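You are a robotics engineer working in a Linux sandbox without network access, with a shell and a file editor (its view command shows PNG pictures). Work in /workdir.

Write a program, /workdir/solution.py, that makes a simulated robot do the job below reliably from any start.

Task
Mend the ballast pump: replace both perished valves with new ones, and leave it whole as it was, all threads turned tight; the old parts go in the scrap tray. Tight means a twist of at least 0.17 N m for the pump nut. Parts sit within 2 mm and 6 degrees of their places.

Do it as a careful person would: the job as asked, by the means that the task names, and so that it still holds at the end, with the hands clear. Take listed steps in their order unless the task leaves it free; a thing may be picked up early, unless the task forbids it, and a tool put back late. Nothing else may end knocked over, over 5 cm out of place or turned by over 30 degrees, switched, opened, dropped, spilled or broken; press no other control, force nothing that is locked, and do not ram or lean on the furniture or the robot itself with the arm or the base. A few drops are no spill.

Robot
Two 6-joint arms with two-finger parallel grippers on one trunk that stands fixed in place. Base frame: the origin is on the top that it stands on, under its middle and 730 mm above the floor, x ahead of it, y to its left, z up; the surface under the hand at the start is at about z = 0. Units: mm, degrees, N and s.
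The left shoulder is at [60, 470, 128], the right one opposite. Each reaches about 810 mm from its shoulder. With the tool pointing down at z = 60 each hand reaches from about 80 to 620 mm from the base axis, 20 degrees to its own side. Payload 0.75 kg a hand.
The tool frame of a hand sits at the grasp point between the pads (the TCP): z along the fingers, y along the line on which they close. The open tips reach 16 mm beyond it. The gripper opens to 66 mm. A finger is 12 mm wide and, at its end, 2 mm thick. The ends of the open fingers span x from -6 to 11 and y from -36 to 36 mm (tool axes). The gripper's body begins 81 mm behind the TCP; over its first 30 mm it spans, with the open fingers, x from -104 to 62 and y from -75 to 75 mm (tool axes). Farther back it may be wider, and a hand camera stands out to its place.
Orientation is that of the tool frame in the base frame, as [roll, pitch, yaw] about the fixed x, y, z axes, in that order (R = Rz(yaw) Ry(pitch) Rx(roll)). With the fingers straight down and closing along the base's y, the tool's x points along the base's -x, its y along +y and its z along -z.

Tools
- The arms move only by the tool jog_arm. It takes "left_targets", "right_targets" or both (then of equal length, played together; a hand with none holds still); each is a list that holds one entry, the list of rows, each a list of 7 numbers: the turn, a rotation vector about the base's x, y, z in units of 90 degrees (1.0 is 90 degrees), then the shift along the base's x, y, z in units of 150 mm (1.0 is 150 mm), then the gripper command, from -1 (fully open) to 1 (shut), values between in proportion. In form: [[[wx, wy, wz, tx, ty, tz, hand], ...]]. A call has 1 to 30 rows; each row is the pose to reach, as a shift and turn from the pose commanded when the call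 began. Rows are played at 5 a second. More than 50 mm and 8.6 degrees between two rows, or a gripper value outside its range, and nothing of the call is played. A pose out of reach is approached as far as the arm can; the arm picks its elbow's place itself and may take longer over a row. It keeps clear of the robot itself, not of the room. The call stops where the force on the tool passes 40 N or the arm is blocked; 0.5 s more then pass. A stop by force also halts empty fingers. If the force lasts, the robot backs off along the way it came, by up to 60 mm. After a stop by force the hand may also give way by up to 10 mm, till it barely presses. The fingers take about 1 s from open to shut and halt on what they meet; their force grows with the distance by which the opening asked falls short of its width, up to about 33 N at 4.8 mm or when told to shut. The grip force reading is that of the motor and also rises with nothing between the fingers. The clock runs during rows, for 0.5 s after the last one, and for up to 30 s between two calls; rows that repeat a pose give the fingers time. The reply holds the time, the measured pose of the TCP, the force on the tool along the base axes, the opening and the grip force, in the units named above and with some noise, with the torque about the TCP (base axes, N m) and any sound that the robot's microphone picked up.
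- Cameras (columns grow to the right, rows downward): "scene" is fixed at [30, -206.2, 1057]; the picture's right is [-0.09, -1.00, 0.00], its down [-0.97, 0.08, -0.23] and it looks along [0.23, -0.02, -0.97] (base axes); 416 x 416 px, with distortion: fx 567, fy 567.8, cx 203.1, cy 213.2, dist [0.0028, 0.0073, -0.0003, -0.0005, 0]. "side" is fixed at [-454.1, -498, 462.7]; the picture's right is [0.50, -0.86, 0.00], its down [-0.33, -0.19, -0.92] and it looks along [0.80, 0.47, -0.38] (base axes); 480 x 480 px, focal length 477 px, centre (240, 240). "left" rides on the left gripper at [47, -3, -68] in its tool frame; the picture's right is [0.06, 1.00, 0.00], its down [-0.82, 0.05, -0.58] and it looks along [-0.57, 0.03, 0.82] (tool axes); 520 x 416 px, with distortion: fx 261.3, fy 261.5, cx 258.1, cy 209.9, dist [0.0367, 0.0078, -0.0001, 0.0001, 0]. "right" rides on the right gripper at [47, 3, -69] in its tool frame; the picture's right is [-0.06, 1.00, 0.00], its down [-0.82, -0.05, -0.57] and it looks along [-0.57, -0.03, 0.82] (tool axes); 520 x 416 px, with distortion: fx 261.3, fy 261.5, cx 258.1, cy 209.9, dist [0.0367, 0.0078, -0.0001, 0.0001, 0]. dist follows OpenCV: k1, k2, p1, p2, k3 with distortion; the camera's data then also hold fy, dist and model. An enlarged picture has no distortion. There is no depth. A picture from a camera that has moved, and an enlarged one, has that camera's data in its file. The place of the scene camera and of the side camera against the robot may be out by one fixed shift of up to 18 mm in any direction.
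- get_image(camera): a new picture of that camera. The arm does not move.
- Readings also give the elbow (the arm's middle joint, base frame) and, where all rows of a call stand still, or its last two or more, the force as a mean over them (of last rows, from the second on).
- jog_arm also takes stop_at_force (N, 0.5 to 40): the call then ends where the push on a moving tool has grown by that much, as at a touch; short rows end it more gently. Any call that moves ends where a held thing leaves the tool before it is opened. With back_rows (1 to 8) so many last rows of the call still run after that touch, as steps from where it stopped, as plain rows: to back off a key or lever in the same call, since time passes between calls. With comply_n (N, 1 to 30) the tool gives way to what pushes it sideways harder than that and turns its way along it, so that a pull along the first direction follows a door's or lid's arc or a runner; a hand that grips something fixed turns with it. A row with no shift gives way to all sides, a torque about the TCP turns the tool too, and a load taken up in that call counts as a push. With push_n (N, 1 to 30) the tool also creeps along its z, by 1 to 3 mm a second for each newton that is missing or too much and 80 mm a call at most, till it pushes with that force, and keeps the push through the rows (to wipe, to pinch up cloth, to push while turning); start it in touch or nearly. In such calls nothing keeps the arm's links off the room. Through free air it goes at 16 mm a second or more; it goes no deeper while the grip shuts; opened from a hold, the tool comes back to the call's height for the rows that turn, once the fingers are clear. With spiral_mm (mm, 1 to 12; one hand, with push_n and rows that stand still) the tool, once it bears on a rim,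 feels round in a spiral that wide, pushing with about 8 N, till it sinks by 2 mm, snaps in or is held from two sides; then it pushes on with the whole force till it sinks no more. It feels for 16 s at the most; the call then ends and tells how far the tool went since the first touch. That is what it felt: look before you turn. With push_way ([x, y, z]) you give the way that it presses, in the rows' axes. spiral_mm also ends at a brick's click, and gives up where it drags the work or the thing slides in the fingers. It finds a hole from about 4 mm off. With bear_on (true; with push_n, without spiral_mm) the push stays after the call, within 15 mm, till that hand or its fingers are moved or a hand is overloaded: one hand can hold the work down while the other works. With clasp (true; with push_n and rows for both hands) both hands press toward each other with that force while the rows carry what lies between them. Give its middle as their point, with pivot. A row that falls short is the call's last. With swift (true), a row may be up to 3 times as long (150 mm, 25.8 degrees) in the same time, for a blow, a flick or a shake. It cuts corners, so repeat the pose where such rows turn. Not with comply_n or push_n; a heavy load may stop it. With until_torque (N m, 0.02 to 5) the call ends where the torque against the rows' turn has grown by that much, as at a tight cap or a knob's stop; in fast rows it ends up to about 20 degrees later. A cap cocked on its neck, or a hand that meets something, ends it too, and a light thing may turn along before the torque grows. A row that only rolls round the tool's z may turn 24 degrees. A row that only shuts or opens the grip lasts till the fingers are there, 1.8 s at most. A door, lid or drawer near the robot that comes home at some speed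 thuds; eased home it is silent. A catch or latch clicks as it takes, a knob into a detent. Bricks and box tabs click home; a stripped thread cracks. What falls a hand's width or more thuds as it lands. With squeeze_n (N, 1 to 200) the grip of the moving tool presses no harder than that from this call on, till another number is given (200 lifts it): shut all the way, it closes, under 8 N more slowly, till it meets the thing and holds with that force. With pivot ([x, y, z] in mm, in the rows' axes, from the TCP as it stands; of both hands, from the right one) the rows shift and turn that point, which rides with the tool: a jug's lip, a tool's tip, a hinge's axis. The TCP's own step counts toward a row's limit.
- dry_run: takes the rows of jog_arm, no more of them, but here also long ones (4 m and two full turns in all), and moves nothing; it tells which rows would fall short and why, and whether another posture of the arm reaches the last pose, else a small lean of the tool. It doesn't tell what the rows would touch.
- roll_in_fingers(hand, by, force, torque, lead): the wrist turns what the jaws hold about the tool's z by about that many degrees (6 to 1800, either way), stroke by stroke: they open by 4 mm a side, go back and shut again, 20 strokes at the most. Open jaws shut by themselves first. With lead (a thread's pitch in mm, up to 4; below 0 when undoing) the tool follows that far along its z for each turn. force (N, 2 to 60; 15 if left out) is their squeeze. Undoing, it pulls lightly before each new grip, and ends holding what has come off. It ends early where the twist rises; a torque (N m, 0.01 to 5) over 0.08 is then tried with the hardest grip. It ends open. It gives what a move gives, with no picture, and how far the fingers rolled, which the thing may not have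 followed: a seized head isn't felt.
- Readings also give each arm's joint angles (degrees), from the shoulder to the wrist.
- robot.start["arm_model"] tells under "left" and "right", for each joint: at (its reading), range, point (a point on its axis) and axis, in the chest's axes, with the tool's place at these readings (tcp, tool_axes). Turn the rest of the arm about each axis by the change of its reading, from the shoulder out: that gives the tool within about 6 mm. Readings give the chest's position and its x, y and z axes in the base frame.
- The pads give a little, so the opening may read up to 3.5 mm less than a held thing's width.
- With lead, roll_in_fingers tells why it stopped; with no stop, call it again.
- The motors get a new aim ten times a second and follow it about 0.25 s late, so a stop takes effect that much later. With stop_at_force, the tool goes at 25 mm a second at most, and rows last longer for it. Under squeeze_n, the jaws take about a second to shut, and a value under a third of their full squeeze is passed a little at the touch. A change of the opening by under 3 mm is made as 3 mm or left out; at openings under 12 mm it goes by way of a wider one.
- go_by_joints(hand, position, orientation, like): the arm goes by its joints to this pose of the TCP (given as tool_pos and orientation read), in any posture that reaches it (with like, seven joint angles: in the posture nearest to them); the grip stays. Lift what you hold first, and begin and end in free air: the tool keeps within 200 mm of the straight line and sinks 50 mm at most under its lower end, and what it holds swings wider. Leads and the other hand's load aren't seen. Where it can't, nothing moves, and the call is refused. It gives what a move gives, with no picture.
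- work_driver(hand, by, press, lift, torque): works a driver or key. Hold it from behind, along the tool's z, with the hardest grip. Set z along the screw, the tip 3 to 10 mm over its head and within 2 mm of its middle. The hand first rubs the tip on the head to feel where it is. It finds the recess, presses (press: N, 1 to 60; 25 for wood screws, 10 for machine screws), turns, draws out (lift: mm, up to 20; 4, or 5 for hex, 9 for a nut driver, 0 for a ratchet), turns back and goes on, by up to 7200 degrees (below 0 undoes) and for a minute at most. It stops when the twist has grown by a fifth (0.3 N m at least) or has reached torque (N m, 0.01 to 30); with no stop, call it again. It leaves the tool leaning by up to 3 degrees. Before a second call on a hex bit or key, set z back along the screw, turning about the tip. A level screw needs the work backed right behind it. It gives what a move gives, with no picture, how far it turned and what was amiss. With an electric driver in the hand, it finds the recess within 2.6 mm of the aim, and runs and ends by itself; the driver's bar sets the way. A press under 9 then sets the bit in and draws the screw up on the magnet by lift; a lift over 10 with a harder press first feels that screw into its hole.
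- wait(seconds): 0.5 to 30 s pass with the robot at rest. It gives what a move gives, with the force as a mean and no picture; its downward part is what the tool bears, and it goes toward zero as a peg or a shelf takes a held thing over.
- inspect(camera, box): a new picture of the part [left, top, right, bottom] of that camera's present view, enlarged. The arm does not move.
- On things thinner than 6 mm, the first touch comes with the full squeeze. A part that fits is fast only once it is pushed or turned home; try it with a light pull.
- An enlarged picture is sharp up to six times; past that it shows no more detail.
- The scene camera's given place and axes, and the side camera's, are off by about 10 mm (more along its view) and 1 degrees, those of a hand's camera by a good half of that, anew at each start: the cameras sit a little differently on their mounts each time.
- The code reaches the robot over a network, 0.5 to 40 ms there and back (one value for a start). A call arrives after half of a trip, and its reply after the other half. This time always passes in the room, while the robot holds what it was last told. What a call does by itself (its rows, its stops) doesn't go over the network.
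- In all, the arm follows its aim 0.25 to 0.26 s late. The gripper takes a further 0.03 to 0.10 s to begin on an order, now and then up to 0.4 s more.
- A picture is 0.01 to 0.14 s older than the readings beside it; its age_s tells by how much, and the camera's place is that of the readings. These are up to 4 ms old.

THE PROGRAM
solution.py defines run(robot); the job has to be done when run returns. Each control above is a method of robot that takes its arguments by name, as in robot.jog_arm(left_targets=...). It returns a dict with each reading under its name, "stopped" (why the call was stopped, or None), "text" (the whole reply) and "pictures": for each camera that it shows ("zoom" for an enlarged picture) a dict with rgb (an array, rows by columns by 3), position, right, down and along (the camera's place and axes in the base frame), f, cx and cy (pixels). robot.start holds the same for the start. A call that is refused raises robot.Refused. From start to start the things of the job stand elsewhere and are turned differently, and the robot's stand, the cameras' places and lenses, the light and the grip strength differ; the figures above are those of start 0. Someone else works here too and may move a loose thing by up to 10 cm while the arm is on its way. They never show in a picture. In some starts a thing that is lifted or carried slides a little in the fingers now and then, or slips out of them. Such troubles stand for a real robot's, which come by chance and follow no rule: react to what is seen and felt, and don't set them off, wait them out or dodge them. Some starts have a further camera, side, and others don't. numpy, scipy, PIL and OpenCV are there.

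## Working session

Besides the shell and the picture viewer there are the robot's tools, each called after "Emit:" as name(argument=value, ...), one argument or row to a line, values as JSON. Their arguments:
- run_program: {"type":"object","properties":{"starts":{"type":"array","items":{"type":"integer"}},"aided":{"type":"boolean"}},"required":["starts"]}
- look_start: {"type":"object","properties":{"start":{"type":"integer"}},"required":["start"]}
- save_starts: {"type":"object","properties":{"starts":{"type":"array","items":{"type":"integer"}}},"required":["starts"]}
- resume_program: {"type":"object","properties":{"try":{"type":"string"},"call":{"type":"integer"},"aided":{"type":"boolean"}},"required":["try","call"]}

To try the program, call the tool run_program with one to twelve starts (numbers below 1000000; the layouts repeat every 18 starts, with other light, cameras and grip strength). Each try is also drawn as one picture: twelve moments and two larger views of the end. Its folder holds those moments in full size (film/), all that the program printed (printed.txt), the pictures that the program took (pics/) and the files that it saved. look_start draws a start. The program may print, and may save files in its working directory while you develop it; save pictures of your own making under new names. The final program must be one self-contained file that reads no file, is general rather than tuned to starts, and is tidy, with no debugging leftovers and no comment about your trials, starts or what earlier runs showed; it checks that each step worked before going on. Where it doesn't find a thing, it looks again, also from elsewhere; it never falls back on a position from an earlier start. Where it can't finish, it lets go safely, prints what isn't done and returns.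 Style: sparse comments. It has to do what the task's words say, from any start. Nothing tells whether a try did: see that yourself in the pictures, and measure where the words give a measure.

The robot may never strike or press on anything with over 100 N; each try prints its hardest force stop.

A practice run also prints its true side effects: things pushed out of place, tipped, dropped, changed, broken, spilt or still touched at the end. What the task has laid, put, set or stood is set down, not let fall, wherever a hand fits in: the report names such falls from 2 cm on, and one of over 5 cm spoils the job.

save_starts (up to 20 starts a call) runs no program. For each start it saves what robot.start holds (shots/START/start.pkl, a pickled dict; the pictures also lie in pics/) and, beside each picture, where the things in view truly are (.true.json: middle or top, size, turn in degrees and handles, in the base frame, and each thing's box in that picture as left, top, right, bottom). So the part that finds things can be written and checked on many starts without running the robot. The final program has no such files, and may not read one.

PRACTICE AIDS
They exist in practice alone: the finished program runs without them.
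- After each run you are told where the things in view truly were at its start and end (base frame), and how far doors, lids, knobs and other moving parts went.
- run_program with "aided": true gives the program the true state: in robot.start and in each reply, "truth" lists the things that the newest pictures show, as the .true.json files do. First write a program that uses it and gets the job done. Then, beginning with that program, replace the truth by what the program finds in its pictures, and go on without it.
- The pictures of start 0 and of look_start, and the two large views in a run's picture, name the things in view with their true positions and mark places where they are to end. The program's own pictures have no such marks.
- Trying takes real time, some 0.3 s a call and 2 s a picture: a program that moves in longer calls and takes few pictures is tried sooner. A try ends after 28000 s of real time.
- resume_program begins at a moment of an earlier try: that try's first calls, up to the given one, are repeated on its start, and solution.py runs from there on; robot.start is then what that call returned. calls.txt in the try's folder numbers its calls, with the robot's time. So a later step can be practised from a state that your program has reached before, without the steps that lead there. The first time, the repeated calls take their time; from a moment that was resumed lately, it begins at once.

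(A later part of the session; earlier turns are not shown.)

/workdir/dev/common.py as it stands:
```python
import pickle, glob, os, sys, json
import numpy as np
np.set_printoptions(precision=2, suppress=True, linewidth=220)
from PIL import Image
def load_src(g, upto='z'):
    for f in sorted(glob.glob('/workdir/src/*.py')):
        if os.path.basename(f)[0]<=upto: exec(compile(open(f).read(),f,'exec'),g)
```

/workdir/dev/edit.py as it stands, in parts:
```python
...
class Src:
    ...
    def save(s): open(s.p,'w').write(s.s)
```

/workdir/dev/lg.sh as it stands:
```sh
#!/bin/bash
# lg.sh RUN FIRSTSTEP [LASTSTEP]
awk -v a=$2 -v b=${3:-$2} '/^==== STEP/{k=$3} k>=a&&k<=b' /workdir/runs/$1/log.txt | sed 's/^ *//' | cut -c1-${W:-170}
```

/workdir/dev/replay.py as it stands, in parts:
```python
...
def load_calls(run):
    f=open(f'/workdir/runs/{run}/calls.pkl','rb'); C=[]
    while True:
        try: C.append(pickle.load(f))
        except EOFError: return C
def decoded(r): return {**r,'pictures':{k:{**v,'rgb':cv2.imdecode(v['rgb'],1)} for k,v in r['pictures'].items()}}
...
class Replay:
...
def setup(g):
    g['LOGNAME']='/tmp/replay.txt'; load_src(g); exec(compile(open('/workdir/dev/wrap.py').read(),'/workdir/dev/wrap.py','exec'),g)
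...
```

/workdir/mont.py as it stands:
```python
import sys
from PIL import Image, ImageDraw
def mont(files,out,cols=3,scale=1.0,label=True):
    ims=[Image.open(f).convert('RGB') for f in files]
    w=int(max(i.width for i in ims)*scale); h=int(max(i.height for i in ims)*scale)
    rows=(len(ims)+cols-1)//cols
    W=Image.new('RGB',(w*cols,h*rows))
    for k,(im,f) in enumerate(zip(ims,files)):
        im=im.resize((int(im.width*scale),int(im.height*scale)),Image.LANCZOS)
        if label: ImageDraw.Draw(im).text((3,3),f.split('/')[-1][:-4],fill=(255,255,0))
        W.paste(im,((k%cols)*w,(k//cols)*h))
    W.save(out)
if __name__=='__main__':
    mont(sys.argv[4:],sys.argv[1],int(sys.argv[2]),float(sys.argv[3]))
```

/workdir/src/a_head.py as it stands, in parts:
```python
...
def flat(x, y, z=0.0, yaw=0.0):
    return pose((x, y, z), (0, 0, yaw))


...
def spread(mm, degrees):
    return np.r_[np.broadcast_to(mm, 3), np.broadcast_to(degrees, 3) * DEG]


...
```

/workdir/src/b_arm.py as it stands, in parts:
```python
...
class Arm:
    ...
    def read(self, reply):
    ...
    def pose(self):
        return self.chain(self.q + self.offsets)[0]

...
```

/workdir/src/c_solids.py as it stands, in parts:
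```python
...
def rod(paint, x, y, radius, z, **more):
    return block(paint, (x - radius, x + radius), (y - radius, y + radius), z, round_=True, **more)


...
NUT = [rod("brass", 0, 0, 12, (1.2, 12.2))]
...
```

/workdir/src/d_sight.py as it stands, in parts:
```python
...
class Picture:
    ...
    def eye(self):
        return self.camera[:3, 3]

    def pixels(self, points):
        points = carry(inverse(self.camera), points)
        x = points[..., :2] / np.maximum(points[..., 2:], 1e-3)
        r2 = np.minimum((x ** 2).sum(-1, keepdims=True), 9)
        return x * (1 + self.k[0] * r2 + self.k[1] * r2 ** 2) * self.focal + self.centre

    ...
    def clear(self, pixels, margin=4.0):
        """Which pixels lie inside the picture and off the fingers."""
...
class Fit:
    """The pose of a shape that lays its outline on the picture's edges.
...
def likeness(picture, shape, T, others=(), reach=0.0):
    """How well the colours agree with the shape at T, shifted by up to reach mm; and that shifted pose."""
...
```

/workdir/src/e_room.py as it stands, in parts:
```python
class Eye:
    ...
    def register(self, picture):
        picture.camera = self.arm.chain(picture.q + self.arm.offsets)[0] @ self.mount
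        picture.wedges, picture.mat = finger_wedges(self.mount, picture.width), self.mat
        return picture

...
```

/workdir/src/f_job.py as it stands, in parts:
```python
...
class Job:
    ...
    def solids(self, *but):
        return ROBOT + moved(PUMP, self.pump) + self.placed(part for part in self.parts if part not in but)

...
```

View /workdir/runs/020_start8/film.png

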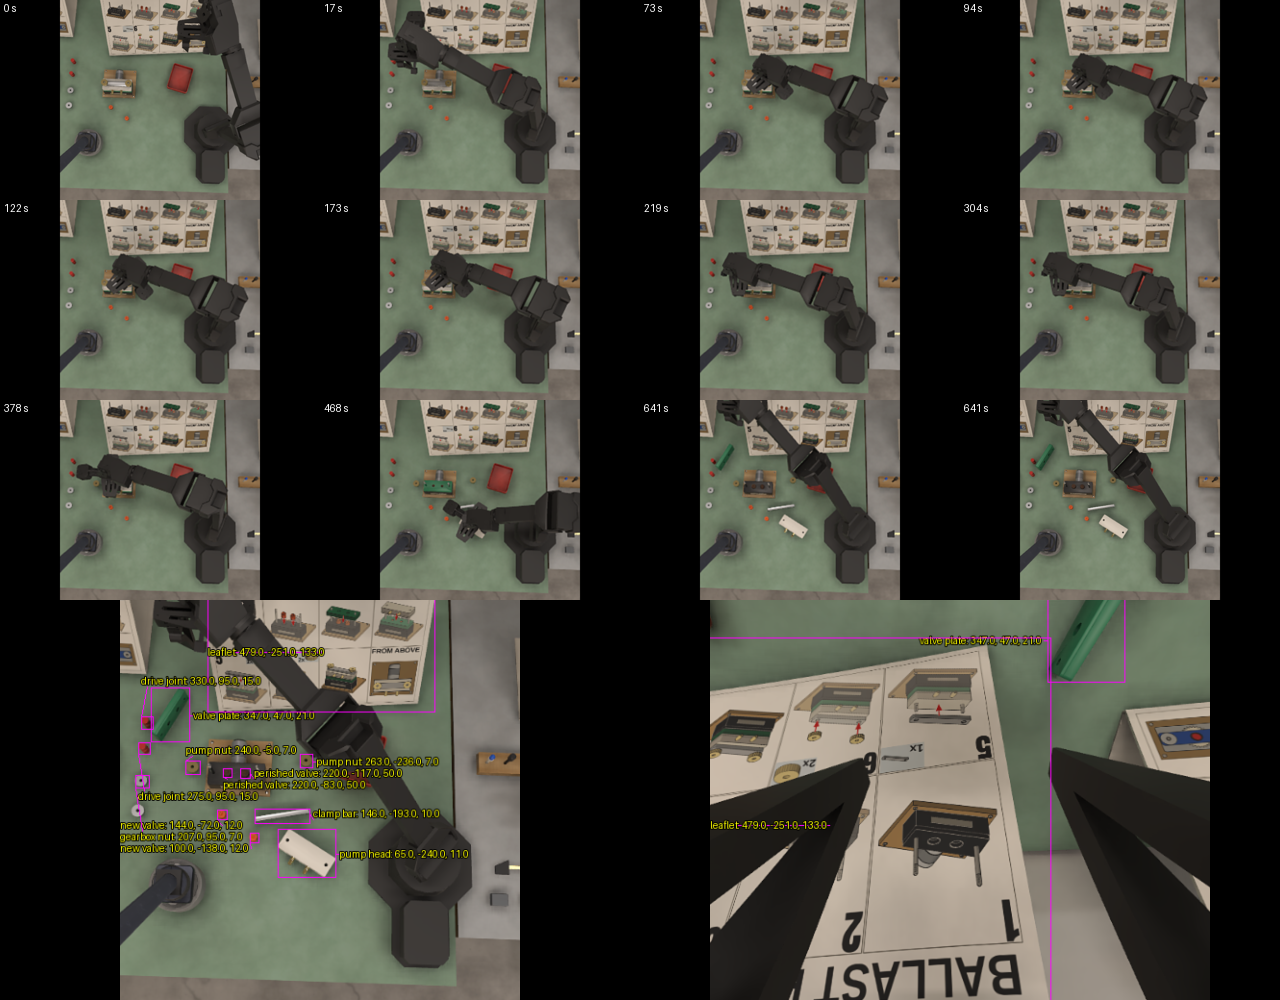

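```bash
cd /workdir && dev/lg.sh 020_start11 13 | awk '/> mount/{f=1} f' | sed -n '28,125p' | grep -v '^>\|^= \(best\|close\)' | cut -c1-175 | head -75; echo; dev/lg.sh 020_start5 5 | head -24
```

```text
= take nut hand [-0.1 0.0 20.4] t[0.0 0.0] y15.0  cpu 0.6 
#665 958.4s [79.1 -212.3 155.6] t[0.4 0.3] y10.3 j6 -158.9/-159.2 F [0.7 -0.6 -5.5] T -0.00 w 23.0 33.2  
#666 963.1s [-0.2 -46.6 151.4] t[-0.3 -0.2] y-119.5 j6 1.0/1.6 F [-2.4 -6.4 -1.8] T -0.01 w 23.0 32.8  
#667 964.3s [-0.9 -44.5 147.4] t[0.1 -0.1] y-120.0 j6 2.0/2.3 F [1.0 0.9 3.3] T 0.00 w 23.0 33.2  
#668 965.4s [0.2 -45.8 133.8] t[0.1 0.0] y-120.0 j6 1.8/1.9 F [0.0 0.6 3.8] T -0.04 w 23.0 33.7  
fit #669 brass share 1.00 n 35 d [-1.9 -0.1 5.0 0.0 0.5 0.0] at [221.3 -144.5 117.8] t[-0.1 -0.5] y-120.0
= check_hold nut hand [-1.9 -0.1 25.4] t[-0.5 0.0] y15.0  cpu 0.1 [([207.0, 68.0, 7.0], -101.0, 0), ([221.0, -145.0, 119.0], 19.0, 179)]
SLID nut #669 [-2.0 -0.1 5.0 0.0 0.5 0.0] [-1.8 -0.1 5.0]
#670 966.6s [-1.8 -46.8 131.1] t[0.2 0.8] y-120.1 j6 1.8/1.9 F [3.3 6.3 1.0] T -0.03 w 23.0 32.8  
#671 967.7s [-1.0 -47.6 128.6] t[0.2 0.1] y-120.2 j6 2.0/1.9 F [-2.6 -5.5 -3.0] T 0.03 w 23.0 33.4  
#672 968.8s [-0.6 -46.1 133.0] t[0.4 0.8] y-119.9 j6 1.6/1.8 F [1.5 1.4 -3.5] T -0.01 w 23.0 33.1  
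#673 970.0s [-1.3 -47.1 128.7] t[0.2 0.4] y-119.9 j6 1.7/2.1 F [-0.2 -2.4 0.2] T 0.01 w 23.0 32.9  
#674 971.1s [-1.3 -46.3 131.2] t[0.2 0.5] y-120.4 j6 2.2/2.2 F [0.7 0.5 -4.8] T -0.01 w 23.0 33.4  
#675 972.2s [-1.2 -46.3 131.6] t[0.3 0.6] y-120.0 j6 1.8/1.6 F [2.2 5.3 -0.1] T -0.01 w 23.0 33.3  
#676 973.3s [-1.2 -47.3 129.2] t[0.0 0.3] y-119.9 j6 1.6/1.6 F [0.2 1.0 2.9] T -0.03 w 23.0 33.0  
#677 974.4s [-1.5 -47.3 130.5] t[0.2 0.6] y-120.0 j6 1.7/1.8 F [4.0 6.9 0.1] T 0.02 w 23.0 32.9  
#678 975.5s [-1.3 -47.0 129.4] t[0.4 0.4] y-120.0 j6 1.9/1.9 F [0.1 -3.1 1.5] T -0.03 w 23.0 33.1  
#679 976.7s [-1.1 -46.7 126.8] t[0.4 0.5] y-120.0 j6 1.9/1.6 F [0.1 0.8 3.1] T 0.00 w 23.0 33.3  
#680 977.8s [-1.0 -46.2 121.0] t[-0.0 0.4] y-119.9 j6 1.6/1.6 F [-0.3 -0.7 1.3] T 0.03 w 23.0 32.7  
#681 978.9s [-0.9 -46.5 120.3] t[0.0 0.4] y-120.0 j6 1.6/1.8 F [6.0 7.7 -1.1] T 0.03 w 23.0 32.6  
#682 980.0s [-0.9 -46.5 120.2] t[0.0 0.5] y-120.0 j6 1.6/1.8 F [4.2 6.5 -0.1] T -0.05 w 23.0 32.5  
#683 981.1s [-0.8 -46.6 117.0] t[0.2 0.7] y-119.8 j6 1.4/1.8 F [1.4 1.3 1.9] T -0.00 w 23.0 32.8  
#684 982.3s [-1.5 -46.6 116.4] t[0.0 0.7] y-119.8 j6 1.3/1.3 F [1.5 4.1 1.7] T -0.02 w 35.2 0.1  
#685 984.2s [-1.5 -46.8 146.5] t[0.1 0.9] y-119.8 j6 1.4/1.3 F [-0.4 -0.1 -3.6] T 0.00 w 35.2 0.1  
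= let_go nut pump [0.0 -45.0 97.0] t[0.0 0.0] y0.0  cpu 0.0 [([207.0, 68.0, 7.0], -101.0, 0), ([220.0, -145.0, 97.0], 21.0, 180)]
fit #686 wood share 0.74 n 185 d [0.1 0.5 -0.1 -0.0 0.1 -0.1] at [220.1 -99.8 -0.1] t[0.1 0.0] y-0.1
fit #686 brass share 0.95 n 35 d [0.3 -0.3 -10.2 0.3 -0.6 0.0] at [220.5 -145.0 86.6] t[-0.5 -0.3] y-0.1
= seated nut pump [0.0 -45.0 97.0] t[0.0 0.0] y0.0 False cpu 0.0 
TROUBLE in mount the nut does not sit right
TROUBLE in screw_on the nut does not sit right
#687 985.5s [-2.2 -47.4 146.7] t[0.1 0.9] y-119.1 j6 0.8/1.3 F [-0.5 0.0 0.0] T 0.01 w 35.2 0.0  
#688 986.4s [-2.1 -47.9 155.3] t[-0.0 0.6] y-119.2 j6 0.8/1.3 F [0.6 0.8 -3.6] T 0.02 w 35.2 0.0  
#689 987.9s [-2.1 -47.6 198.4] t[0.1 0.7] y-119.1 j6 0.8/1.3 F [0.3 1.3 -4.4] T 0.02 w 65.9 0.0  
= spot_in nut pump [0.0 -45.0 97.0] t[0.0 0.0] y0.0 False cpu 0.1 [([207.0, 68.0, 7.0], -101.0, 0), ([220.0, -145.0, 97.0], 21.0, 180)]
#691 990.0s [0.7 -44.0 184.1] t[0.1 -0.3] y-90.3 j6 -27.8/-27.9 F [0.3 0.2 3.0] T -0.02 w 65.9 0.1  
fit #692 brass share 0.85 n 23 d [-0.1 0.6 -3.3 2.2 1.9 -0.0] at [220.1 -144.1 86.6] t[2.0 -2.1] y-0.1
= find_lost nut pump [0.0 -45.0 90.0] t[0.0 0.0] y0.0  cpu 0.2 
#693 992.0s [0.0 -45.8 156.1] t[-0.0 0.2] y-120.1 j6 1.7/1.9 F [0.5 -0.4 3.4] T -0.03 w 34.9 0.0  
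#694 993.3s [-1.2 -45.4 137.5] t[-0.1 -0.1] y-119.8 j6 1.6/2.0 F [0.6 -0.4 3.4] T -0.00 w 34.9 0.0  
fit #695 wood share 0.76 n 188 d [0.1 -0.0 -0.2 -0.0 0.1 0.0] at [220.2 -99.8 -0.2] t[0.1 0.0] y-0.0
#696 996.0s [-1.2 -44.5 138.4] t[0.1 -0.0] y41.3 j6 -159.2/-159.7 F [-1.1 -3.8 -1.7] T -0.03 w 34.9 0.0  
#697 997.1s [-0.3 -43.0 128.6] t[-0.0 -0.2] y41.3 j6 -159.3/-159.3 F [-0.7 -1.1 0.4] T 0.00 w 34.9 0.0  
#698 998.2s [-0.5 -43.8 132.0] t[0.2 0.3] y41.3 j6 -159.4/-159.5 F [3.1 6.2 -1.2] T -0.03 w 34.9 0.0  
#699 999.3s [0.2 -45.3 130.3] t[-0.1 -0.2] y41.3 j6 -159.5/-159.6 F [-0.3 0.2 2.1] T -0.01 w 34.9 0.1  
#700 1000.6s [1.3 -45.7 124.3] t[0.0 -0.1] y41.4 j6 -159.7/-159.6 F [0.2 1.2 3.4] T -0.00 w 34.9 0.1  
#701 1002.0s [1.1 -46.0 119.4] t[0.1 -0.0] y41.4 j6 -159.7/-159.4 F [1.1 0.9 3.3] T 0.01 w 34.9 0.1  
#702 1003.3s [0.9 -46.5 113.7] t[0.1 -0.1] y41.4 j6 -159.7/-159.4 F [0.8 0.7 3.8] T -0.02 w 34.9 0.1  
#703 1004.4s [0.6 -45.8 111.9] t[-0.1 -0.1] y41.4 j6 -159.7/-159.4 F [-0.9 -1.7 1.5] T 0.03 w 34.9 0.0  
#704 1005.5s [0.6 -44.4 116.5] t[0.3 0.8] y41.4 j6 -159.7/-159.1 F [2.9 5.4 1.1] T 0.02 w 34.9 0.1  
#705 1006.7s [-0.6 -45.1 110.2] t[-0.1 -0.3] y40.9 j6 -159.0/-158.9 F [-0.2 -2.9 0.3] T -0.01 w 34.9 0.0  
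#706 1007.8s [0.1 -45.7 112.9] t[0.1 -0.1] y41.4 j6 -159.6/-159.6 F [0.8 2.8 -3.3] T -0.04 w 34.9 0.0  
= reach_nut nut pump [0.0 -45.0 90.0] t[0.0 0.0] y0.0  cpu 0.2 
#707 1008.9s [0.1 -45.6 113.0] t[-0.0 -0.1] y41.5 j6 -159.7/-159.5 F [-1.3 -2.5 0.1] T 0.02 w 23.0 33.7  
#708 1014.8s [-0.0 -45.8 113.1] t[-0.1 -0.1] y82.2 j6 159.5/160.0 F [-0.4 -1.2 0.1] T 0.01 w 23.0 33.1 {'until_torque': 0.12} 
= stroke nut pump [0.0 -45.0 90.0] t[0.0 0.0] y0.0  cpu 0.0 [([207.0, 68.0, 7.0], -101.0, 0), ([220.0, -145.0, 97.0], 70.0, 179)]
#709 1016.0s [-0.4 -45.5 113.2] t[-0.1 -0.0] y81.9 j6 159.8/159.6 F [-0.4 -0.8 -0.7] T -0.01 w 35.2 0.0  
#710 1019.9s [-0.6 -47.1 111.8] t[-0.3 -0.2] y41.1 j6 -159.5/-160.0 F [0.4 0.5 -1.2] T -0.03 w 35.2 0.1 {'until_torque': 0.3} 
#711 1021.0s [0.0 -46.4 111.2] t[-0.1 -0.2] y41.1 j6 -159.4/-159.1 F [-1.8 -4.1 -0.5] T -0.00 w 35.2 0.1  
#712 1022.1s [-0.9 -45.3 111.2] t[-0.1 -0.1] y41.0 j6 -159.2/-159.0 F [-2.4 -6.3 -0.8] T -0.04 w 35.2 0.2  
#713 1023.2s [0.3 -44.4 113.7] t[0.0 0.1] y41.1 j6 -159.3/-159.2 F [-0.1 0.8 -4.0] T -0.03 w 35.2 0.2  
#714 1024.4s [0.3 -44.5 113.7] t[0.0 0.2] y41.0 j6 -159.3/-159.1 F [2.7 6.6 0.9] T -0.02 w 35.2 0.0  
#715 1025.5s [0.2 -44.5 113.8] t[0.0 0.2] y41.0 j6 -159.2/-159.1 F [-2.2 -3.3 -0.3] T 0.02 w 23.0 32.5  
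#716 1031.4s [-0.4 -45.1 113.4] t[0.1 0.0] y81.8 j6 160.1/160.1 F [-0.3 0.5 0.2] T 0.00 w 23.0 33.7 {'until_torque': 0.12} 
= stroke nut pump [0.0 -45.0 90.0] t[0.0 0.0] y0.0  cpu 0.1 [([207.0, 68.0, 7.0], -101.0, 0), ([220.0, -145.0, 97.0], 114.0, 179)]
#717 1032.5s [0.0 -44.8 113.5] t[0.3 0.1] y81.8 j6 160.3/160.2 F [0.3 -1.4 -1.1] T 0.01 w 34.9 0.1  
#718 1036.5s [0.6 -45.0 113.4] t[0.3 0.1] y41.7 j6 -159.7/-159.9 F [-0.7 -1.6 -1.1] T -0.02 w 34.9 0.1 {'until_torque': 0.3} 
#719 1037.6s [0.8 -45.0 113.5] t[0.6 -0.0] y41.9 j6 -159.7/-159.6 F [-1.0 0.1 -0.2] T 0.03 w 23.0 33.1  
#720 1043.5s [0.1 -45.4 113.6] t[0.6 -0.2] y82.2 j6 160.2/160.1 F [-0.4 -2.1 -1.3] T 0.02 w 23.0 33.2 {'until_torque': 0.12} 
= stroke nut pump [0.0 -45.0 90.0] t[0.0 0.0] y0.0  cpu 0.0 [([207.0, 68.0, 7.0], -101.0, 0), ([220.0, -145.0, 97.0], 159.0, 179)]
#721 1044.6s [0.6 -45.0 113.6] t[0.7 -0.1] y82.2 j6 160.2/160.3 F [0.3 1.4 1.6] T 0.00 w 34.9 0.0  
#722 1048.6s [0.3 -44.6 113.7] t[0.7 -0.0] y42.1 j6 -159.7/-159.9 F [0.1 0.0 -0.4] T -0.01 w 34.9 0.2 {'until_torque': 0.3} 
#723 1049.7s [0.4 -44.4 114.7] t[0.9 0.1] y42.2 j6 -159.6/-159.6 F [-1.5 -2.2 0.2] T -0.05 w 11.8 33.3  
TROUBLE in close_on the fingers missed the nut

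==== STEP 5 at call 252: take off the valve plate
> remove valve plate
> choose_spot valve plate
#253 441.3s [-75.3 119.2 168.2] t[-0.5 -0.5] y-149.8 j6 49.6/49.5 F [-2.1 -10.9 -5.1] T 0.03 w 66.0 0.1  
= choose_spot valve plate pump [0.0 0.0 45.0] t[0.0 0.0] y0.0  cpu 0.3 
> take valve plate
> reach_for valve plate
> best_grasp valve plate
= best_grasp valve plate pump [0.0 0.0 45.0] t[0.0 0.0] y0.0  cpu 0.0 
#255 444.3s [2.7 7.0 158.5] t[0.3 0.0] y-90.0 j6 -23.3/-23.7 F [3.4 8.2 1.9] T -0.04 w 56.9 0.1  
#256 445.6s [0.2 3.5 137.4] t[0.0 0.3] y-90.0 j6 -23.5/-23.8 F [-0.6 -1.4 0.7] T -0.01 w 56.9 0.1  
> see_pump
fit #257 wood share 0.32 n 59 d [0.1 -0.3 -0.3 0.0 0.0 -0.0] at [222.5 -99.1 -0.3] t[0.0 -0.0] y0.0
TROUBLE in see_pump the pump does not look as it should
TROUBLE in reach_for the pump does not look as it should
TROUBLE in take the pump does not look as it should
TROUBLE in remove the pump does not look as it should
> recover
#258 446.8s [0.1 3.3 137.3] t[-0.0 0.2] y-90.0 j6 -23.5/-23.7 F [1.5 2.3 -0.4] T 0.04 w 56.9 0.0  
#259 447.9s [-0.5 1.7 156.5] t[0.1 0.2] y-90.0 j6 -23.4/-23.7 F [0.1 0.1 -4.2] T -0.00 w 56.9 0.1  
> find_lost valve plate
#260 449.4s [-1.0 2.3 201.4] t[0.2 0.5] y-90.1 j6 -23.3/-23.7 F [-0.3 -0.6 -4.2] T 0.03 w 66.0 0.0  
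> spot_in valve plate
= spot_in valve plate pump [0.0 0.0 45.0] t[0.0 0.0] y0.0 False cpu 0.1 [([220.0, -99.0, 52.0], -90.0, 0)]
```

```bash
cd /workdir && ls runs/020_start8/pics | tail -90 | grep png | tr '\n' ' ' | cut -c1-900; grep -n 'get_image' runs/020_start8/calls.txt | awk '$1+0>236' | head -30 | tr '\n' ' '
```

```text
359_right.png 361_right.png 363_right.png 365_right.png 367_right.png 369_right.png 371_right.png 373_right.png 376_right.png 380_right.png 382_right.png 384_right.png 386_right.png 388_right.png 390_right.png 392_right.png 394_right.png 397_right.png 401_right.png 403_right.png 405_right.png 407_right.png 409_right.png 411_right.png 413_right.png 415_right.png 418_right.png 421_right.png 423_right.png 425_right.png 428_right.png 430_right.png 432_right.png 434_right.png 436_right.png 439_right.png 442_right.png 444_right.png 446_right.png 448_right.png 450_right.png 452_right.png 454_right.png 455_right.png 457_scene.png 
240:240 418.4 s get_image 242:242 421.2 s get_image 244:244 427.2 s get_image 247:247 430.9 s get_image 250:250 433.5 s get_image 269:269 460.2 s get_image 279:279 472.2 s get_image 282:282 479.0 s get_image 285:285 483.2 s get_image 288:288 485.7 s get_image 310:310 515.4 s get_image 313:313 520.0 s get_image 316:316 526.7 s get_image 318:318 528.5 s get_image 320:320 530.5 s get_image 322:322 532.4 s get_image 324:324 534.8 s get_image 326:326 536.7 s get_image 328:328 538.2 s get_image 330:330 539.5 s get_image 333:333 544.9 s get_image 336:336 551.7 s get_image 338:338 553.4 s get_image 340:340 555.4 s get_image 342:342 557.4 s get_image 344:344 559.6 s get_image 346:346 561.4 s get_image 348:348 563.0 s get_image 350:350 564.5 s get_image 353:353 570.0 s get_image 
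```

```bash
cd /workdir && ls runs/020_start8/pics | grep png | tr '\n' ' ' | cut -c1-1500; echo; dev/lg.sh 020_start5 4 | awk '/> recover/{f=1} f' | head -12;  dev/lg.sh 020_start8 3 | awk '/#238/{f=1} f' | grep -v '^#' | head -24
```

```text
000_left.png 000_right.png 000_scene.png 000_side.png 001_scene.png 003_right.png 005_right.png 008_right.png 010_right.png 012_right.png 015_right.png 017_right.png 020_right.png 022_right.png 025_right.png 027_right.png 030_right.png 034_right.png 038_right.png 117_right.png 128_right.png 132_right.png 135_right.png 209_right.png 213_right.png 215_right.png 218_right.png 220_right.png 222_right.png 224_right.png 227_right.png 229_right.png 231_right.png 236_right.png 252_right.png 254_right.png 256_right.png 258_right.png 261_right.png 278_right.png 281_right.png 283_right.png 286_right.png 289_right.png 309_right.png 320_right.png 323_right.png 326_right.png 329_right.png 352_right.png 356_right.png 359_right.png 361_right.png 363_right.png 365_right.png 367_right.png 369_right.png 371_right.png 373_right.png 376_right.png 380_right.png 382_right.png 384_right.png 386_right.png 388_right.png 390_right.png 392_right.png 394_right.png 397_right.png 401_right.png 403_right.png 405_right.png 407_right.png 409_right.png 411_right.png 413_right.png 415_right.png 418_right.png 421_right.png 423_right.png 425_right.png 428_right.png 430_right.png 432_right.png 434_right.png 436_right.png 439_right.png 442_right.png 444_right.png 446_right.png 448_right.png 450_right.png 452_right.png 454_right.png 455_right.png 457_scene.png 

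> recover
#249 434.8s [-1.0 2.3 121.1] t[-0.1 -0.5] y-90.0 j6 -23.2/-23.6 F [-0.6 -3.5 -1.0] T -0.00 w 57.3 0.1  
#250 436.2s [-0.5 2.4 153.8] t[-0.1 -0.6] y-90.1 j6 -23.2/-23.7 F [0.4 0.5 -4.3] T 0.02 w 57.3 0.1  
> find_lost pump head
#251 437.7s [-1.1 1.7 200.7] t[-0.2 -0.7] y-90.1 j6 -23.2/-23.7 F [0.2 -1.0 -4.6] T -0.01 w 66.0 0.0  
> spot_in pump head
fit #252 white share 0.53 n 29 d [-6.4 2.2 0.0 0.0 -0.0 2.2] at [417.1 -100.1 0.0] t[0.0 0.0] y-177.9
fit #252 white share 0.00 n 0 d [-8.8 -3.3 0.1 0.0 -0.0 0.4] at [-21.4 -28.9 0.1] t[-0.0 -0.0] y-79.7
= spot_in pump head bench [417.1 -100.1 0.0] t[0.0 -0.0] y-177.9 True cpu 0.8 [([212.0, -100.0, 70.0], -89.0, 0)]
= find_lost pump head bench [417.1 -100.1 0.0] t[0.0 -0.0] y-177.9  cpu 0.9 
> remove pump head
= remove pump head bench [417.1 -100.1 0.0] t[0.0 -0.0] y-177.9  cpu 0.0 
> find_lost clamp bar
> spot_in clamp bar
fit #240 steel share 0.59 n 13 d [-2.4 7.6 0.1 0.0 0.0 -18.0] at [-55.1 -4.6 0.1] t[0.0 -0.0] y21.3
fit #240 steel share 0.52 n 27 d [-2.8 -0.2 0.1 0.0 -0.0 2.8] at [132.9 -190.2 0.1] t[0.0 -0.0] y12.2
fit #240 steel share 0.17 n 5 d [-0.8 10.4 0.0 -0.0 -0.0 -6.5] at [177.8 105.5 0.0] t[0.0 0.0] y-97.1
fit #240 steel share 0.23 n 7 d [1.5 -8.2 -0.1 -0.0 -0.0 1.9] at [150.5 102.3 -0.1] t[0.0 0.0] y-88.8
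fit #240 steel share 0.00 n 0 d [0.0 0.0 0.0 0.0 0.0 0.0] at [-17.8 159.1 0.0] t[0.0 0.0] y19.3
= spot_in clamp bar bench [-55.1 -4.6 0.0] t[0.0 0.0] y21.3 True cpu 0.9 [([146.0, -193.0, 10.0], -79.0, 90)]
= find_lost clamp bar bench [-55.1 -4.6 0.0] t[0.0 0.0] y21.3  cpu 0.9 
> remove clamp bar
= remove clamp bar bench [-55.1 -4.6 0.0] t[0.0 0.0] y21.3  cpu 0.0 
```

```bash
cd /workdir && python3 - <<'E'
import sys; sys.path.insert(0,'dev')
from replay import *
C=load_calls('020_start8')
for n in (310,313,324,326):
    Image.fromarray(decoded(C[n][2])['pictures']['right']['rgb']).save(f'/tmp/a{n}.png')
C=load_calls('020_start11')
ks=[k for k in range(640,690) if C[k][0]=='get_image']; print(ks)
for n in ks:
    Image.fromarray(decoded(C[n][2])['pictures']['right']['rgb']).save(f'/tmp/b{n}.png')
E
python3 mont.py /tmp/m.png 3 0.9 /tmp/a310.png /tmp/a324.png /tmp/a326.png $(ls /tmp/b6*.png | tail -3)
```

```text
[640, 651, 655, 657, 669, 686]
```

View /tmp/m.png

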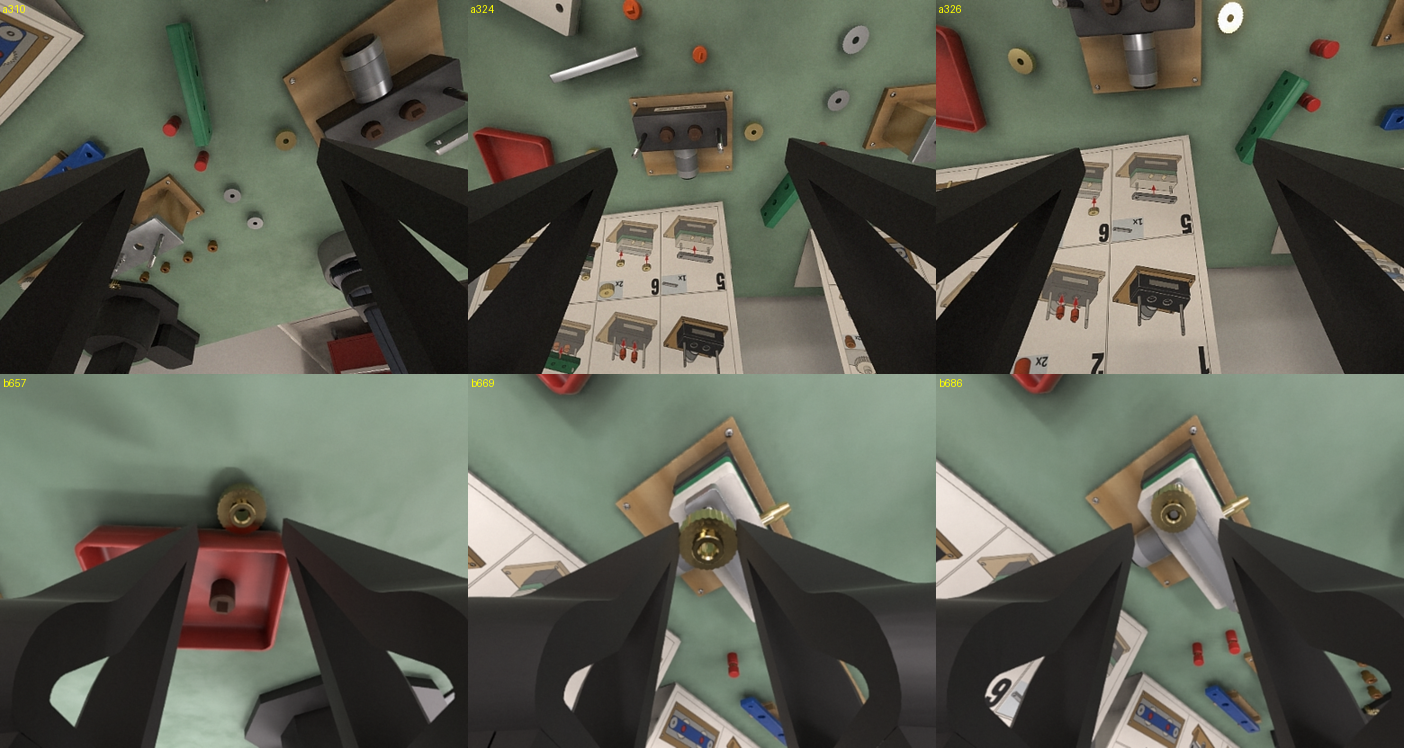

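```bash
cd /workdir && python3 - <<'E'
import sys; sys.path.insert(0,'dev')
from replay import *
def crop(run,n,box,out,s=5):
    C=load_calls(run); im=Image.fromarray(decoded(C[n][2])['pictures']['right']['rgb']).crop(box); im.resize((im.width*s,im.height*s),Image.BICUBIC).save(out)
crop('020_start11',669,(220,135,315,230),'/tmp/c1.png',4)
crop('020_start11',657,(220,100,315,195),'/tmp/c2.png',4)
import re
L=open('runs/020_start2/log.txt').read(); L=L[L.index('==== STEP 13'):]
ns=sorted(set(int(x) for x in re.findall(r'fit #(\d+) brass',L)))[:3]; print(ns)
C=load_calls('020_start2')
for i,n in enumerate(ns): Image.fromarray(decoded(C[n][2])['pictures']['right']['rgb']).crop((80,0,460,380)).save(f'/tmp/c{3+i}.png')
L=open('runs/017_start3/log.txt').read(); L=L[L.index('==== STEP 13'):]
ns=sorted(set(int(x) for x in re.findall(r'fit #(\d+) brass',L)))[:4]; print(ns)
crop('017_start3',ns[2],(220,135,315,230),'/tmp/c6.png',4)
E
python3 mont.py /tmp/m.png 3 1 /tmp/c[1-6].png
```

```text
[808, 810, 814]
[773, 776, 790, 805]
```

View /tmp/m.png

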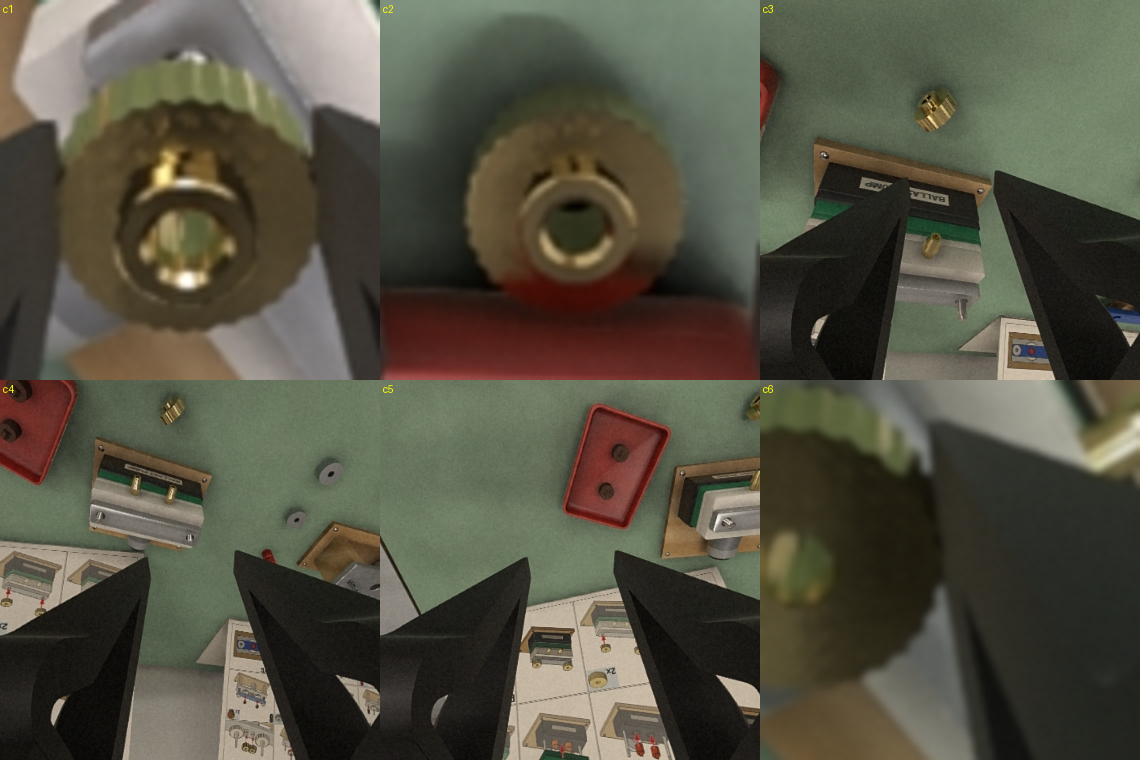

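```bash
cd /workdir && cat dev/common.py | head -30; cat > dev/pics.py <<'E'
"""registered pictures of a logged run"""
import sys,re; sys.path.insert(0,'/workdir/dev')
from replay import *
def pictures(g,run,steps=None):
    """yield call, step, job (as at the step's start), picture, truth"""
    d=f'/workdir/runs/{run}'; ks=sorted(int(f[4:-4]) for f in os.listdir(d) if f.startswith('step'))
    R=Replay(run); P=g['Proxy'](R); jobs={k:g['load_job'](f'{d}/step{k}.pkl',P) for k in ks}; base=jobs[ks[0]][1]
    for i,k in enumerate(ks):
        if k==0 or (steps is not None and k not in steps): continue
        job,n=jobs[k]; end=jobs[ks[i+1]][1] if i+1<len(ks) else base+len(R.C)-1
        last=None
        for c in range(n-base+1,end-base+1):
            name,kw,r=R.C[c]
            if name in('jog_arm','wait'): last=r
            elif name=='get_image' and kw['camera']=='right':
                if last is not None: job.arm.read(last); last=None
                p=g['Picture'](decoded(r)['pictures']['right']); p.q,p.width=job.arm.q,job.arm.width
                yield c+base,k,job,job.eye.register(p),r.get('truth') or []
E
cat > /tmp/nut.py <<'E'
import sys; sys.path.insert(0,'/workdir/dev')
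from pics import *
g=globals(); setup(g)
models={'old':NUT}
for r,a,b in((12,5,13),(11.8,5,13),(11.8,4,13),(11.8,3,13)): models[f'{r},{a},{b}']=[rod('brass',0,0,r,(a,b)),rod('brass',0,0,6,(0,a))]
res={}
for run in ['017_start3','017_start1','017_start6','017_start10','016_start4','017_start12','020_start11']:
    for c,k,job,p,tr in pictures(g,run,(1,2,13,14)):
        for t in tr:
            if t['name']!='pump nut': continue
            x=np.array(t['centre'],float); dist=np.linalg.norm(x-p.eye)
            if dist>175 or not p.clear(p.pixels(x),0): continue
            kind='hand' if p.width<25 else 'bench' if x[2]<8 else 'pump'
            if t['tilt']>90: kind+='flip'
            for n,m in models.items():
                T=flat(x[0],x[1],x[2]-6.5)
                if t['tilt']>90 and n!='old': T=T@pose((0,0,13),(np.pi,0,0))
                f=Fit(p,m,T,spread((4,4,4),(.3,.3,.3)),job.solids(*job.nuts) if kind!='bench' else ())
                res.setdefault((kind,n),[]).append([f.share,f.count,*(f.pose[:3,3]-T[:3,3])])
for k in sorted(res): a=np.array(res[k]); print(k,len(a),'med',np.median(a,0),'sd',a.std(0),'min share %.2f'%a[:,0].min())
E
python3 /tmp/nut.py
```

```text
import pickle, glob, os, sys, json
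import numpy as np
np.set_printoptions(precision=2, suppress=True, linewidth=220)
from PIL import Image
def load_src(g, upto='z'):
    for f in sorted(glob.glob('/workdir/src/*.py')):
        if os.path.basename(f)[0]<=upto: exec(compile(open(f).read(),f,'exec'),g)
('bench', '11.8,3,13') 39 med [ 0.78 25.   -4.72  2.54 -0.61] sd [ 0.22 11.88  5.84  3.17  3.42] min share 0.10
('bench', '11.8,4,13') 39 med [ 0.8  26.   -4.39  2.9  -1.61] sd [ 0.21 10.39  5.91  3.23  3.49] min share 0.11
('bench', '11.8,5,13') 39 med [ 0.73 27.   -4.53  2.83 -1.53] sd [0.2  9.63 5.92 3.4  3.38] min share 0.10
('bench', '12,5,13') 39 med [ 0.74 27.   -4.2   3.07 -3.13] sd [0.21 9.68 5.78 3.4  3.4 ] min share 0.10
('bench', 'old') 39 med [ 0.78 25.   -4.75  2.8  -0.23] sd [ 0.23 12.24  5.8   3.23  3.41] min share 0.09
('benchflip', '11.8,3,13') 2 med [ 0.62 23.5  -0.08  0.12  2.75] sd [0.03 2.5  0.86 0.12 0.13] min share 0.59
('benchflip', '11.8,4,13') 2 med [ 0.64 23.    0.17  0.18  3.69] sd [0.01 3.   0.84 0.14 0.27] min share 0.63
('benchflip', '11.8,5,13') 2 med [ 0.69 23.5   0.25  0.2   4.63] sd [0.03 3.5  0.96 0.13 0.34] min share 0.66
('benchflip', '12,5,13') 2 med [ 0.67 23.   -0.38  0.06  2.79] sd [0.04 3.   0.92 0.14 0.52] min share 0.63
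('benchflip', 'old') 2 med [ 0.69 25.5  -0.63  0.04  0.92] sd [0.04 1.5  0.38 0.   2.02] min share 0.64
('hand', '11.8,3,13') 25 med [ 0.97 31.   -5.    1.2   0.57] sd [ 0.39 12.87  3.92  2.07  1.87] min share 0.08
('hand', '11.8,4,13') 25 med [ 0.9  27.   -3.23  0.8   1.03] sd [ 0.37 11.86  3.72  2.89  3.65] min share 0.11
('hand', '11.8,5,13') 25 med [ 0.82 27.   -3.33  1.22 -0.12] sd [ 0.39 12.16  3.58  2.69  3.69] min share 0.11
('hand', '12,5,13') 25 med [ 0.88 27.   -3.28  0.99  0.54] sd [ 0.39 12.07  3.54  2.76  3.58] min share 0.06
('hand', 'old') 25 med [ 0.94 32.   -4.5   1.82 -0.46] sd [ 0.38 12.62  3.87  2.42  1.42] min share 0.08
('handflip', '11.8,3,13') 2 med [ 0.97 33.   -0.32 -0.45 -0.23] sd [0.03 1.   0.01 0.14 0.25] min share 0.94
('handflip', '11.8,4,13') 2 med [ 0.95 31.5  -0.46 -0.35  1.92] sd [0.02 0.5  0.36 0.97 0.16] min share 0.94
('handflip', '11.8,5,13') 2 med [ 0.97 30.5  -0.6  -0.34  3.81] sd [0.03 1.5  0.64 1.6  0.21] min share 0.94
('handflip', '12,5,13') 2 med [ 0.95 29.5  -0.46 -0.36  2.59] sd [0.02 0.5  0.39 0.96 0.2 ] min share 0.94
('handflip', 'old') 2 med [ 1.   28.    0.   -0.17 -4.18] sd [0.   7.   0.44 0.88 0.19] min share 1.00
('pump', '11.8,3,13') 39 med [ 0.85 35.   -3.78  0.8   1.89] sd [ 0.36 15.39  4.37  2.3   2.04] min share 0.07
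('pump', '11.8,4,13') 39 med [ 0.8  32.   -4.71  0.46  2.5 ] sd [ 0.35 14.45  4.42  2.25  2.06] min share 0.10
('pump', '11.8,5,13') 39 med [ 0.77 31.   -4.13  0.23  2.69] sd [ 0.33 13.87  4.65  2.3   2.38] min share 0.07
('pump', '12,5,13') 39 med [ 0.77 30.   -3.78  0.23  1.52] sd [ 0.34 14.06  4.45  2.33  1.88] min share 0.08
('pump', 'old') 39 med [ 0.85 34.   -3.47  1.08  1.13] sd [ 0.35 15.21  4.4   2.41  1.22] min share 0.07
('pumpflip', '11.8,3,13') 11 med [ 0.86 32.   -0.17 -0.82  0.64] sd [0.06 5.89 0.31 0.33 0.58] min share 0.72
('pumpflip', '11.8,4,13') 11 med [ 0.86 31.   -0.28 -1.11  2.15] sd [0.05 5.74 0.38 0.33 0.65] min share 0.76
('pumpflip', '11.8,5,13') 11 med [ 0.89 32.   -0.51 -1.49  3.74] sd [0.03 5.89 0.43 1.01 1.73] min share 0.83
('pumpflip', '12,5,13') 11 med [ 0.86 30.   -0.15 -0.82  1.92] sd [0.04 6.1  0.33 0.78 1.3 ] min share 0.77
('pumpflip', 'old') 11 med [ 0.89 32.    0.28  0.13 -4.04] sd [0.06 5.13 0.31 0.36 0.46] min share 0.72
```

```bash
cd /workdir && cat > /tmp/nut.py <<'E'
import sys; sys.path.insert(0,'/workdir/dev')
from pics import *
g=globals(); setup(g)
models={'old':NUT}
for r,a,b in((11.8,4,14),(11.85,3,13.5),(11.9,3,13)): models[f'{r},{a},{b}']=[rod('brass',0,0,r,(a,b)),rod('brass',0,0,6,(0,a))]
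res={}
for run in ['017_start3','017_start1','017_start6','017_start10','016_start4','017_start12','020_start11','016_start0','017_start15']:
    for c,k,job,p,tr in pictures(g,run,(1,2,13,14)):
        for t in tr:
            if t['name']!='pump nut': continue
            x=np.array(t['centre'],float); dist=np.linalg.norm(x-p.eye)
            if dist>175 or not p.clear(p.pixels(x),0): continue
            kind='hand' if p.width<25 else 'bench' if x[2]<8 else 'pump'
            others=job.solids(*job.nuts) if kind!='bench' else ()
            T=likeness(p,NUT,flat(x[0],x[1],x[2]-7),others,12)[1]
            f=Fit(p,NUT,T,spread((4,4,2),(.3,.3,.3)),others)
            if f.share<.5: continue
            T=f.pose.copy(); T[2,3]=x[2]-7
            if t['tilt']>90: kind+='flip'
            for n,m in models.items():
              for flip in (0,1)[:1+(n!='old')]:
                G=T@pose((0,0,14),(np.pi,0,0)) if flip else T
                f=Fit(p,m,G,spread((4,4,4),(.3,.3,.3)),others); f2=Fit(p,m,G,spread((4,4,.7),(.3,.3,.3)),others)
                res.setdefault((kind,n,flip),[]).append([f.share,f.count,*(f.pose[:3,3]-G[:3,3]),f2.share])
for k in sorted(res): a=np.array(res[k]); print(k,len(a),'med',np.median(a,0),'sd',a.std(0)[2:],'min share %.2f'%a[:,0].min())
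E
python3 /tmp/nut.py
```

```text
('bench', '11.8,4,14', 0) 55 med [ 0.89 38.   -0.61 -0.74  0.79  0.87] sd [0.96 0.89 2.69 0.12] min share 0.55
('bench', '11.8,4,14', 1) 55 med [ 0.87 31.   -0.48 -0.6   4.44  0.69] sd [1.16 1.18 3.18 0.15] min share 0.49
('bench', '11.85,3,13.5', 0) 55 med [ 0.89 39.   -0.4  -0.51  0.56  0.87] sd [0.66 0.71 2.6  0.13] min share 0.55
('bench', '11.85,3,13.5', 1) 55 med [ 0.89 38.   -0.39 -0.49  3.05  0.8 ] sd [0.66 0.7  2.71 0.14] min share 0.57
('bench', '11.9,3,13', 0) 55 med [ 0.9  37.   -0.42 -0.48  0.9   0.9 ] sd [0.88 0.86 2.86 0.13] min share 0.52
('bench', '11.9,3,13', 1) 55 med [ 0.89 37.   -0.4  -0.51  2.99  0.82] sd [0.9  0.91 3.02 0.13] min share 0.60
('bench', 'old', 0) 55 med [ 0.89 38.   -0.    0.    0.38  0.88] sd [0.51 0.59 2.75 0.12] min share 0.58
('benchflip', '11.8,4,14', 0) 2 med [ 0.85 32.5   0.79  0.18 -2.57  0.78] sd [0.17 0.04 0.35 0.09] min share 0.75
('benchflip', '11.8,4,14', 1) 2 med [ 0.86 32.    0.78  0.12  1.32  0.82] sd [0.09 0.06 0.3  0.01] min share 0.81
('benchflip', '11.85,3,13.5', 0) 2 med [ 0.78 28.5   0.42  0.02 -2.9   0.77] sd [0.   0.03 0.04 0.05] min share 0.74
('benchflip', '11.85,3,13.5', 1) 2 med [ 0.77 28.5   0.3  -0.01 -0.71  0.77] sd [0.04 0.04 0.13 0.02] min share 0.77
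('benchflip', '11.9,3,13', 0) 2 med [ 0.87 33.    0.46  0.11 -2.54  0.79] sd [0.1  0.03 0.42 0.07] min share 0.81
('benchflip', '11.9,3,13', 1) 2 med [ 0.82 31.    0.48  0.12 -0.58  0.86] sd [0.17 0.06 0.63 0.05] min share 0.78
('benchflip', 'old', 0) 2 med [ 0.74 28.   -0.39 -0.17 -3.5   0.79] sd [0.06 0.1  0.06 0.04] min share 0.69
('hand', '11.8,4,14', 0) 31 med [ 1.   33.   -0.79 -1.06  0.29  1.  ] sd [0.79 0.64 0.49 0.05] min share 0.76
('hand', '11.8,4,14', 1) 31 med [ 1.   32.   -0.79 -1.01  4.27  0.97] sd [0.78 0.63 0.48 0.11] min share 0.76
('hand', '11.85,3,13.5', 0) 31 med [ 1.   33.   -0.48 -0.63  0.07  0.97] sd [0.46 0.39 0.52 0.06] min share 0.79
('hand', '11.85,3,13.5', 1) 31 med [ 0.97 33.   -0.48 -0.59  2.55  0.97] sd [0.44 0.37 0.56 0.08] min share 0.79
('hand', '11.9,3,13', 0) 31 med [ 1.   32.   -0.59 -0.76  0.73  1.  ] sd [0.61 0.48 0.48 0.05] min share 0.76
('hand', '11.9,3,13', 1) 31 med [ 1.   32.   -0.59 -0.75  2.75  1.  ] sd [0.61 0.48 0.47 0.08] min share 0.76
('hand', 'old', 0) 31 med [ 0.97 33.   -0.   -0.01  0.19  0.97] sd [0.18 0.18 0.47 0.06] min share 0.78
('handflip', '11.8,4,14', 0) 1 med [ 0.97 32.    0.17  0.83 -3.69  0.85] sd [0. 0. 0. 0.] min share 0.97
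('handflip', '11.8,4,14', 1) 1 med [ 0.97 33.    0.12  0.68  0.09  0.97] sd [0. 0. 0. 0.] min share 0.97
('handflip', '11.85,3,13.5', 0) 1 med [ 1.   34.    0.03  0.19 -4.15  0.88] sd [0. 0. 0. 0.] min share 1.00
('handflip', '11.85,3,13.5', 1) 1 med [ 1.   34.    0.03  0.17 -1.65  1.  ] sd [0. 0. 0. 0.] min share 1.00
('handflip', '11.9,3,13', 0) 1 med [ 0.97 33.    0.08  0.4  -3.44  0.91] sd [0. 0. 0. 0.] min share 0.97
('handflip', '11.9,3,13', 1) 1 med [ 0.97 33.    0.13  0.5  -1.29  0.94] sd [0. 0. 0. 0.] min share 0.97
('handflip', 'old', 0) 1 med [ 0.95 19.   -0.02  0.05 -3.28  0.84] sd [0. 0. 0. 0.] min share 0.95
('pump', '11.8,4,14', 0) 43 med [ 0.91 38.   -0.63 -0.83  1.79  0.93] sd [0.16 0.2  1.25 0.07] min share 0.80
('pump', '11.8,4,14', 1) 43 med [ 0.91 38.   -0.63 -0.79  5.75  0.55] sd [0.22 0.32 1.39 0.1 ] min share 0.78
('pump', '11.85,3,13.5', 0) 43 med [ 0.91 38.   -0.44 -0.56  1.62  0.89] sd [0.14 0.14 1.07 0.06] min share 0.65
('pump', '11.85,3,13.5', 1) 43 med [ 0.91 38.   -0.42 -0.56  4.08  0.8 ] sd [0.18 0.26 1.15 0.1 ] min share 0.77
('pump', '11.9,3,13', 0) 43 med [ 0.91 38.   -0.42 -0.55  2.06  0.9 ] sd [0.22 0.17 1.26 0.06] min share 0.78
('pump', '11.9,3,13', 1) 43 med [ 0.91 38.   -0.43 -0.57  4.05  0.81] sd [0.17 0.23 1.21 0.09] min share 0.78
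('pump', 'old', 0) 43 med [ 0.9  37.   -0.03 -0.04  1.54  0.89] sd [0.07 0.12 0.92 0.06] min share 0.79
('pumpflip', '11.8,4,14', 0) 11 med [ 0.88 32.   -0.38 -0.87 -2.79  0.85] sd [0.26 0.09 0.7  0.05] min share 0.76
('pumpflip', '11.8,4,14', 1) 11 med [ 0.87 32.   -0.38 -0.79  1.13  0.89] sd [0.24 0.09 0.59 0.06] min share 0.72
('pumpflip', '11.85,3,13.5', 0) 11 med [ 0.87 32.   -0.18 -0.48 -3.12  0.83] sd [0.14 0.05 0.59 0.05] min share 0.72
('pumpflip', '11.85,3,13.5', 1) 11 med [ 0.87 31.   -0.21 -0.45 -0.6   0.9 ] sd [0.13 0.04 0.54 0.06] min share 0.72
('pumpflip', '11.9,3,13', 0) 11 med [ 0.86 32.   -0.17 -0.53 -2.65  0.85] sd [0.16 0.08 0.54 0.06] min share 0.72
('pumpflip', '11.9,3,13', 1) 11 med [ 0.9  32.   -0.19 -0.5  -0.74  0.88] sd [0.16 0.08 0.52 0.05] min share 0.72
('pumpflip', 'old', 0) 11 med [ 0.89 32.    0.02  0.13 -3.56  0.81] sd [0.05 0.09 0.4  0.05] min share 0.72
```

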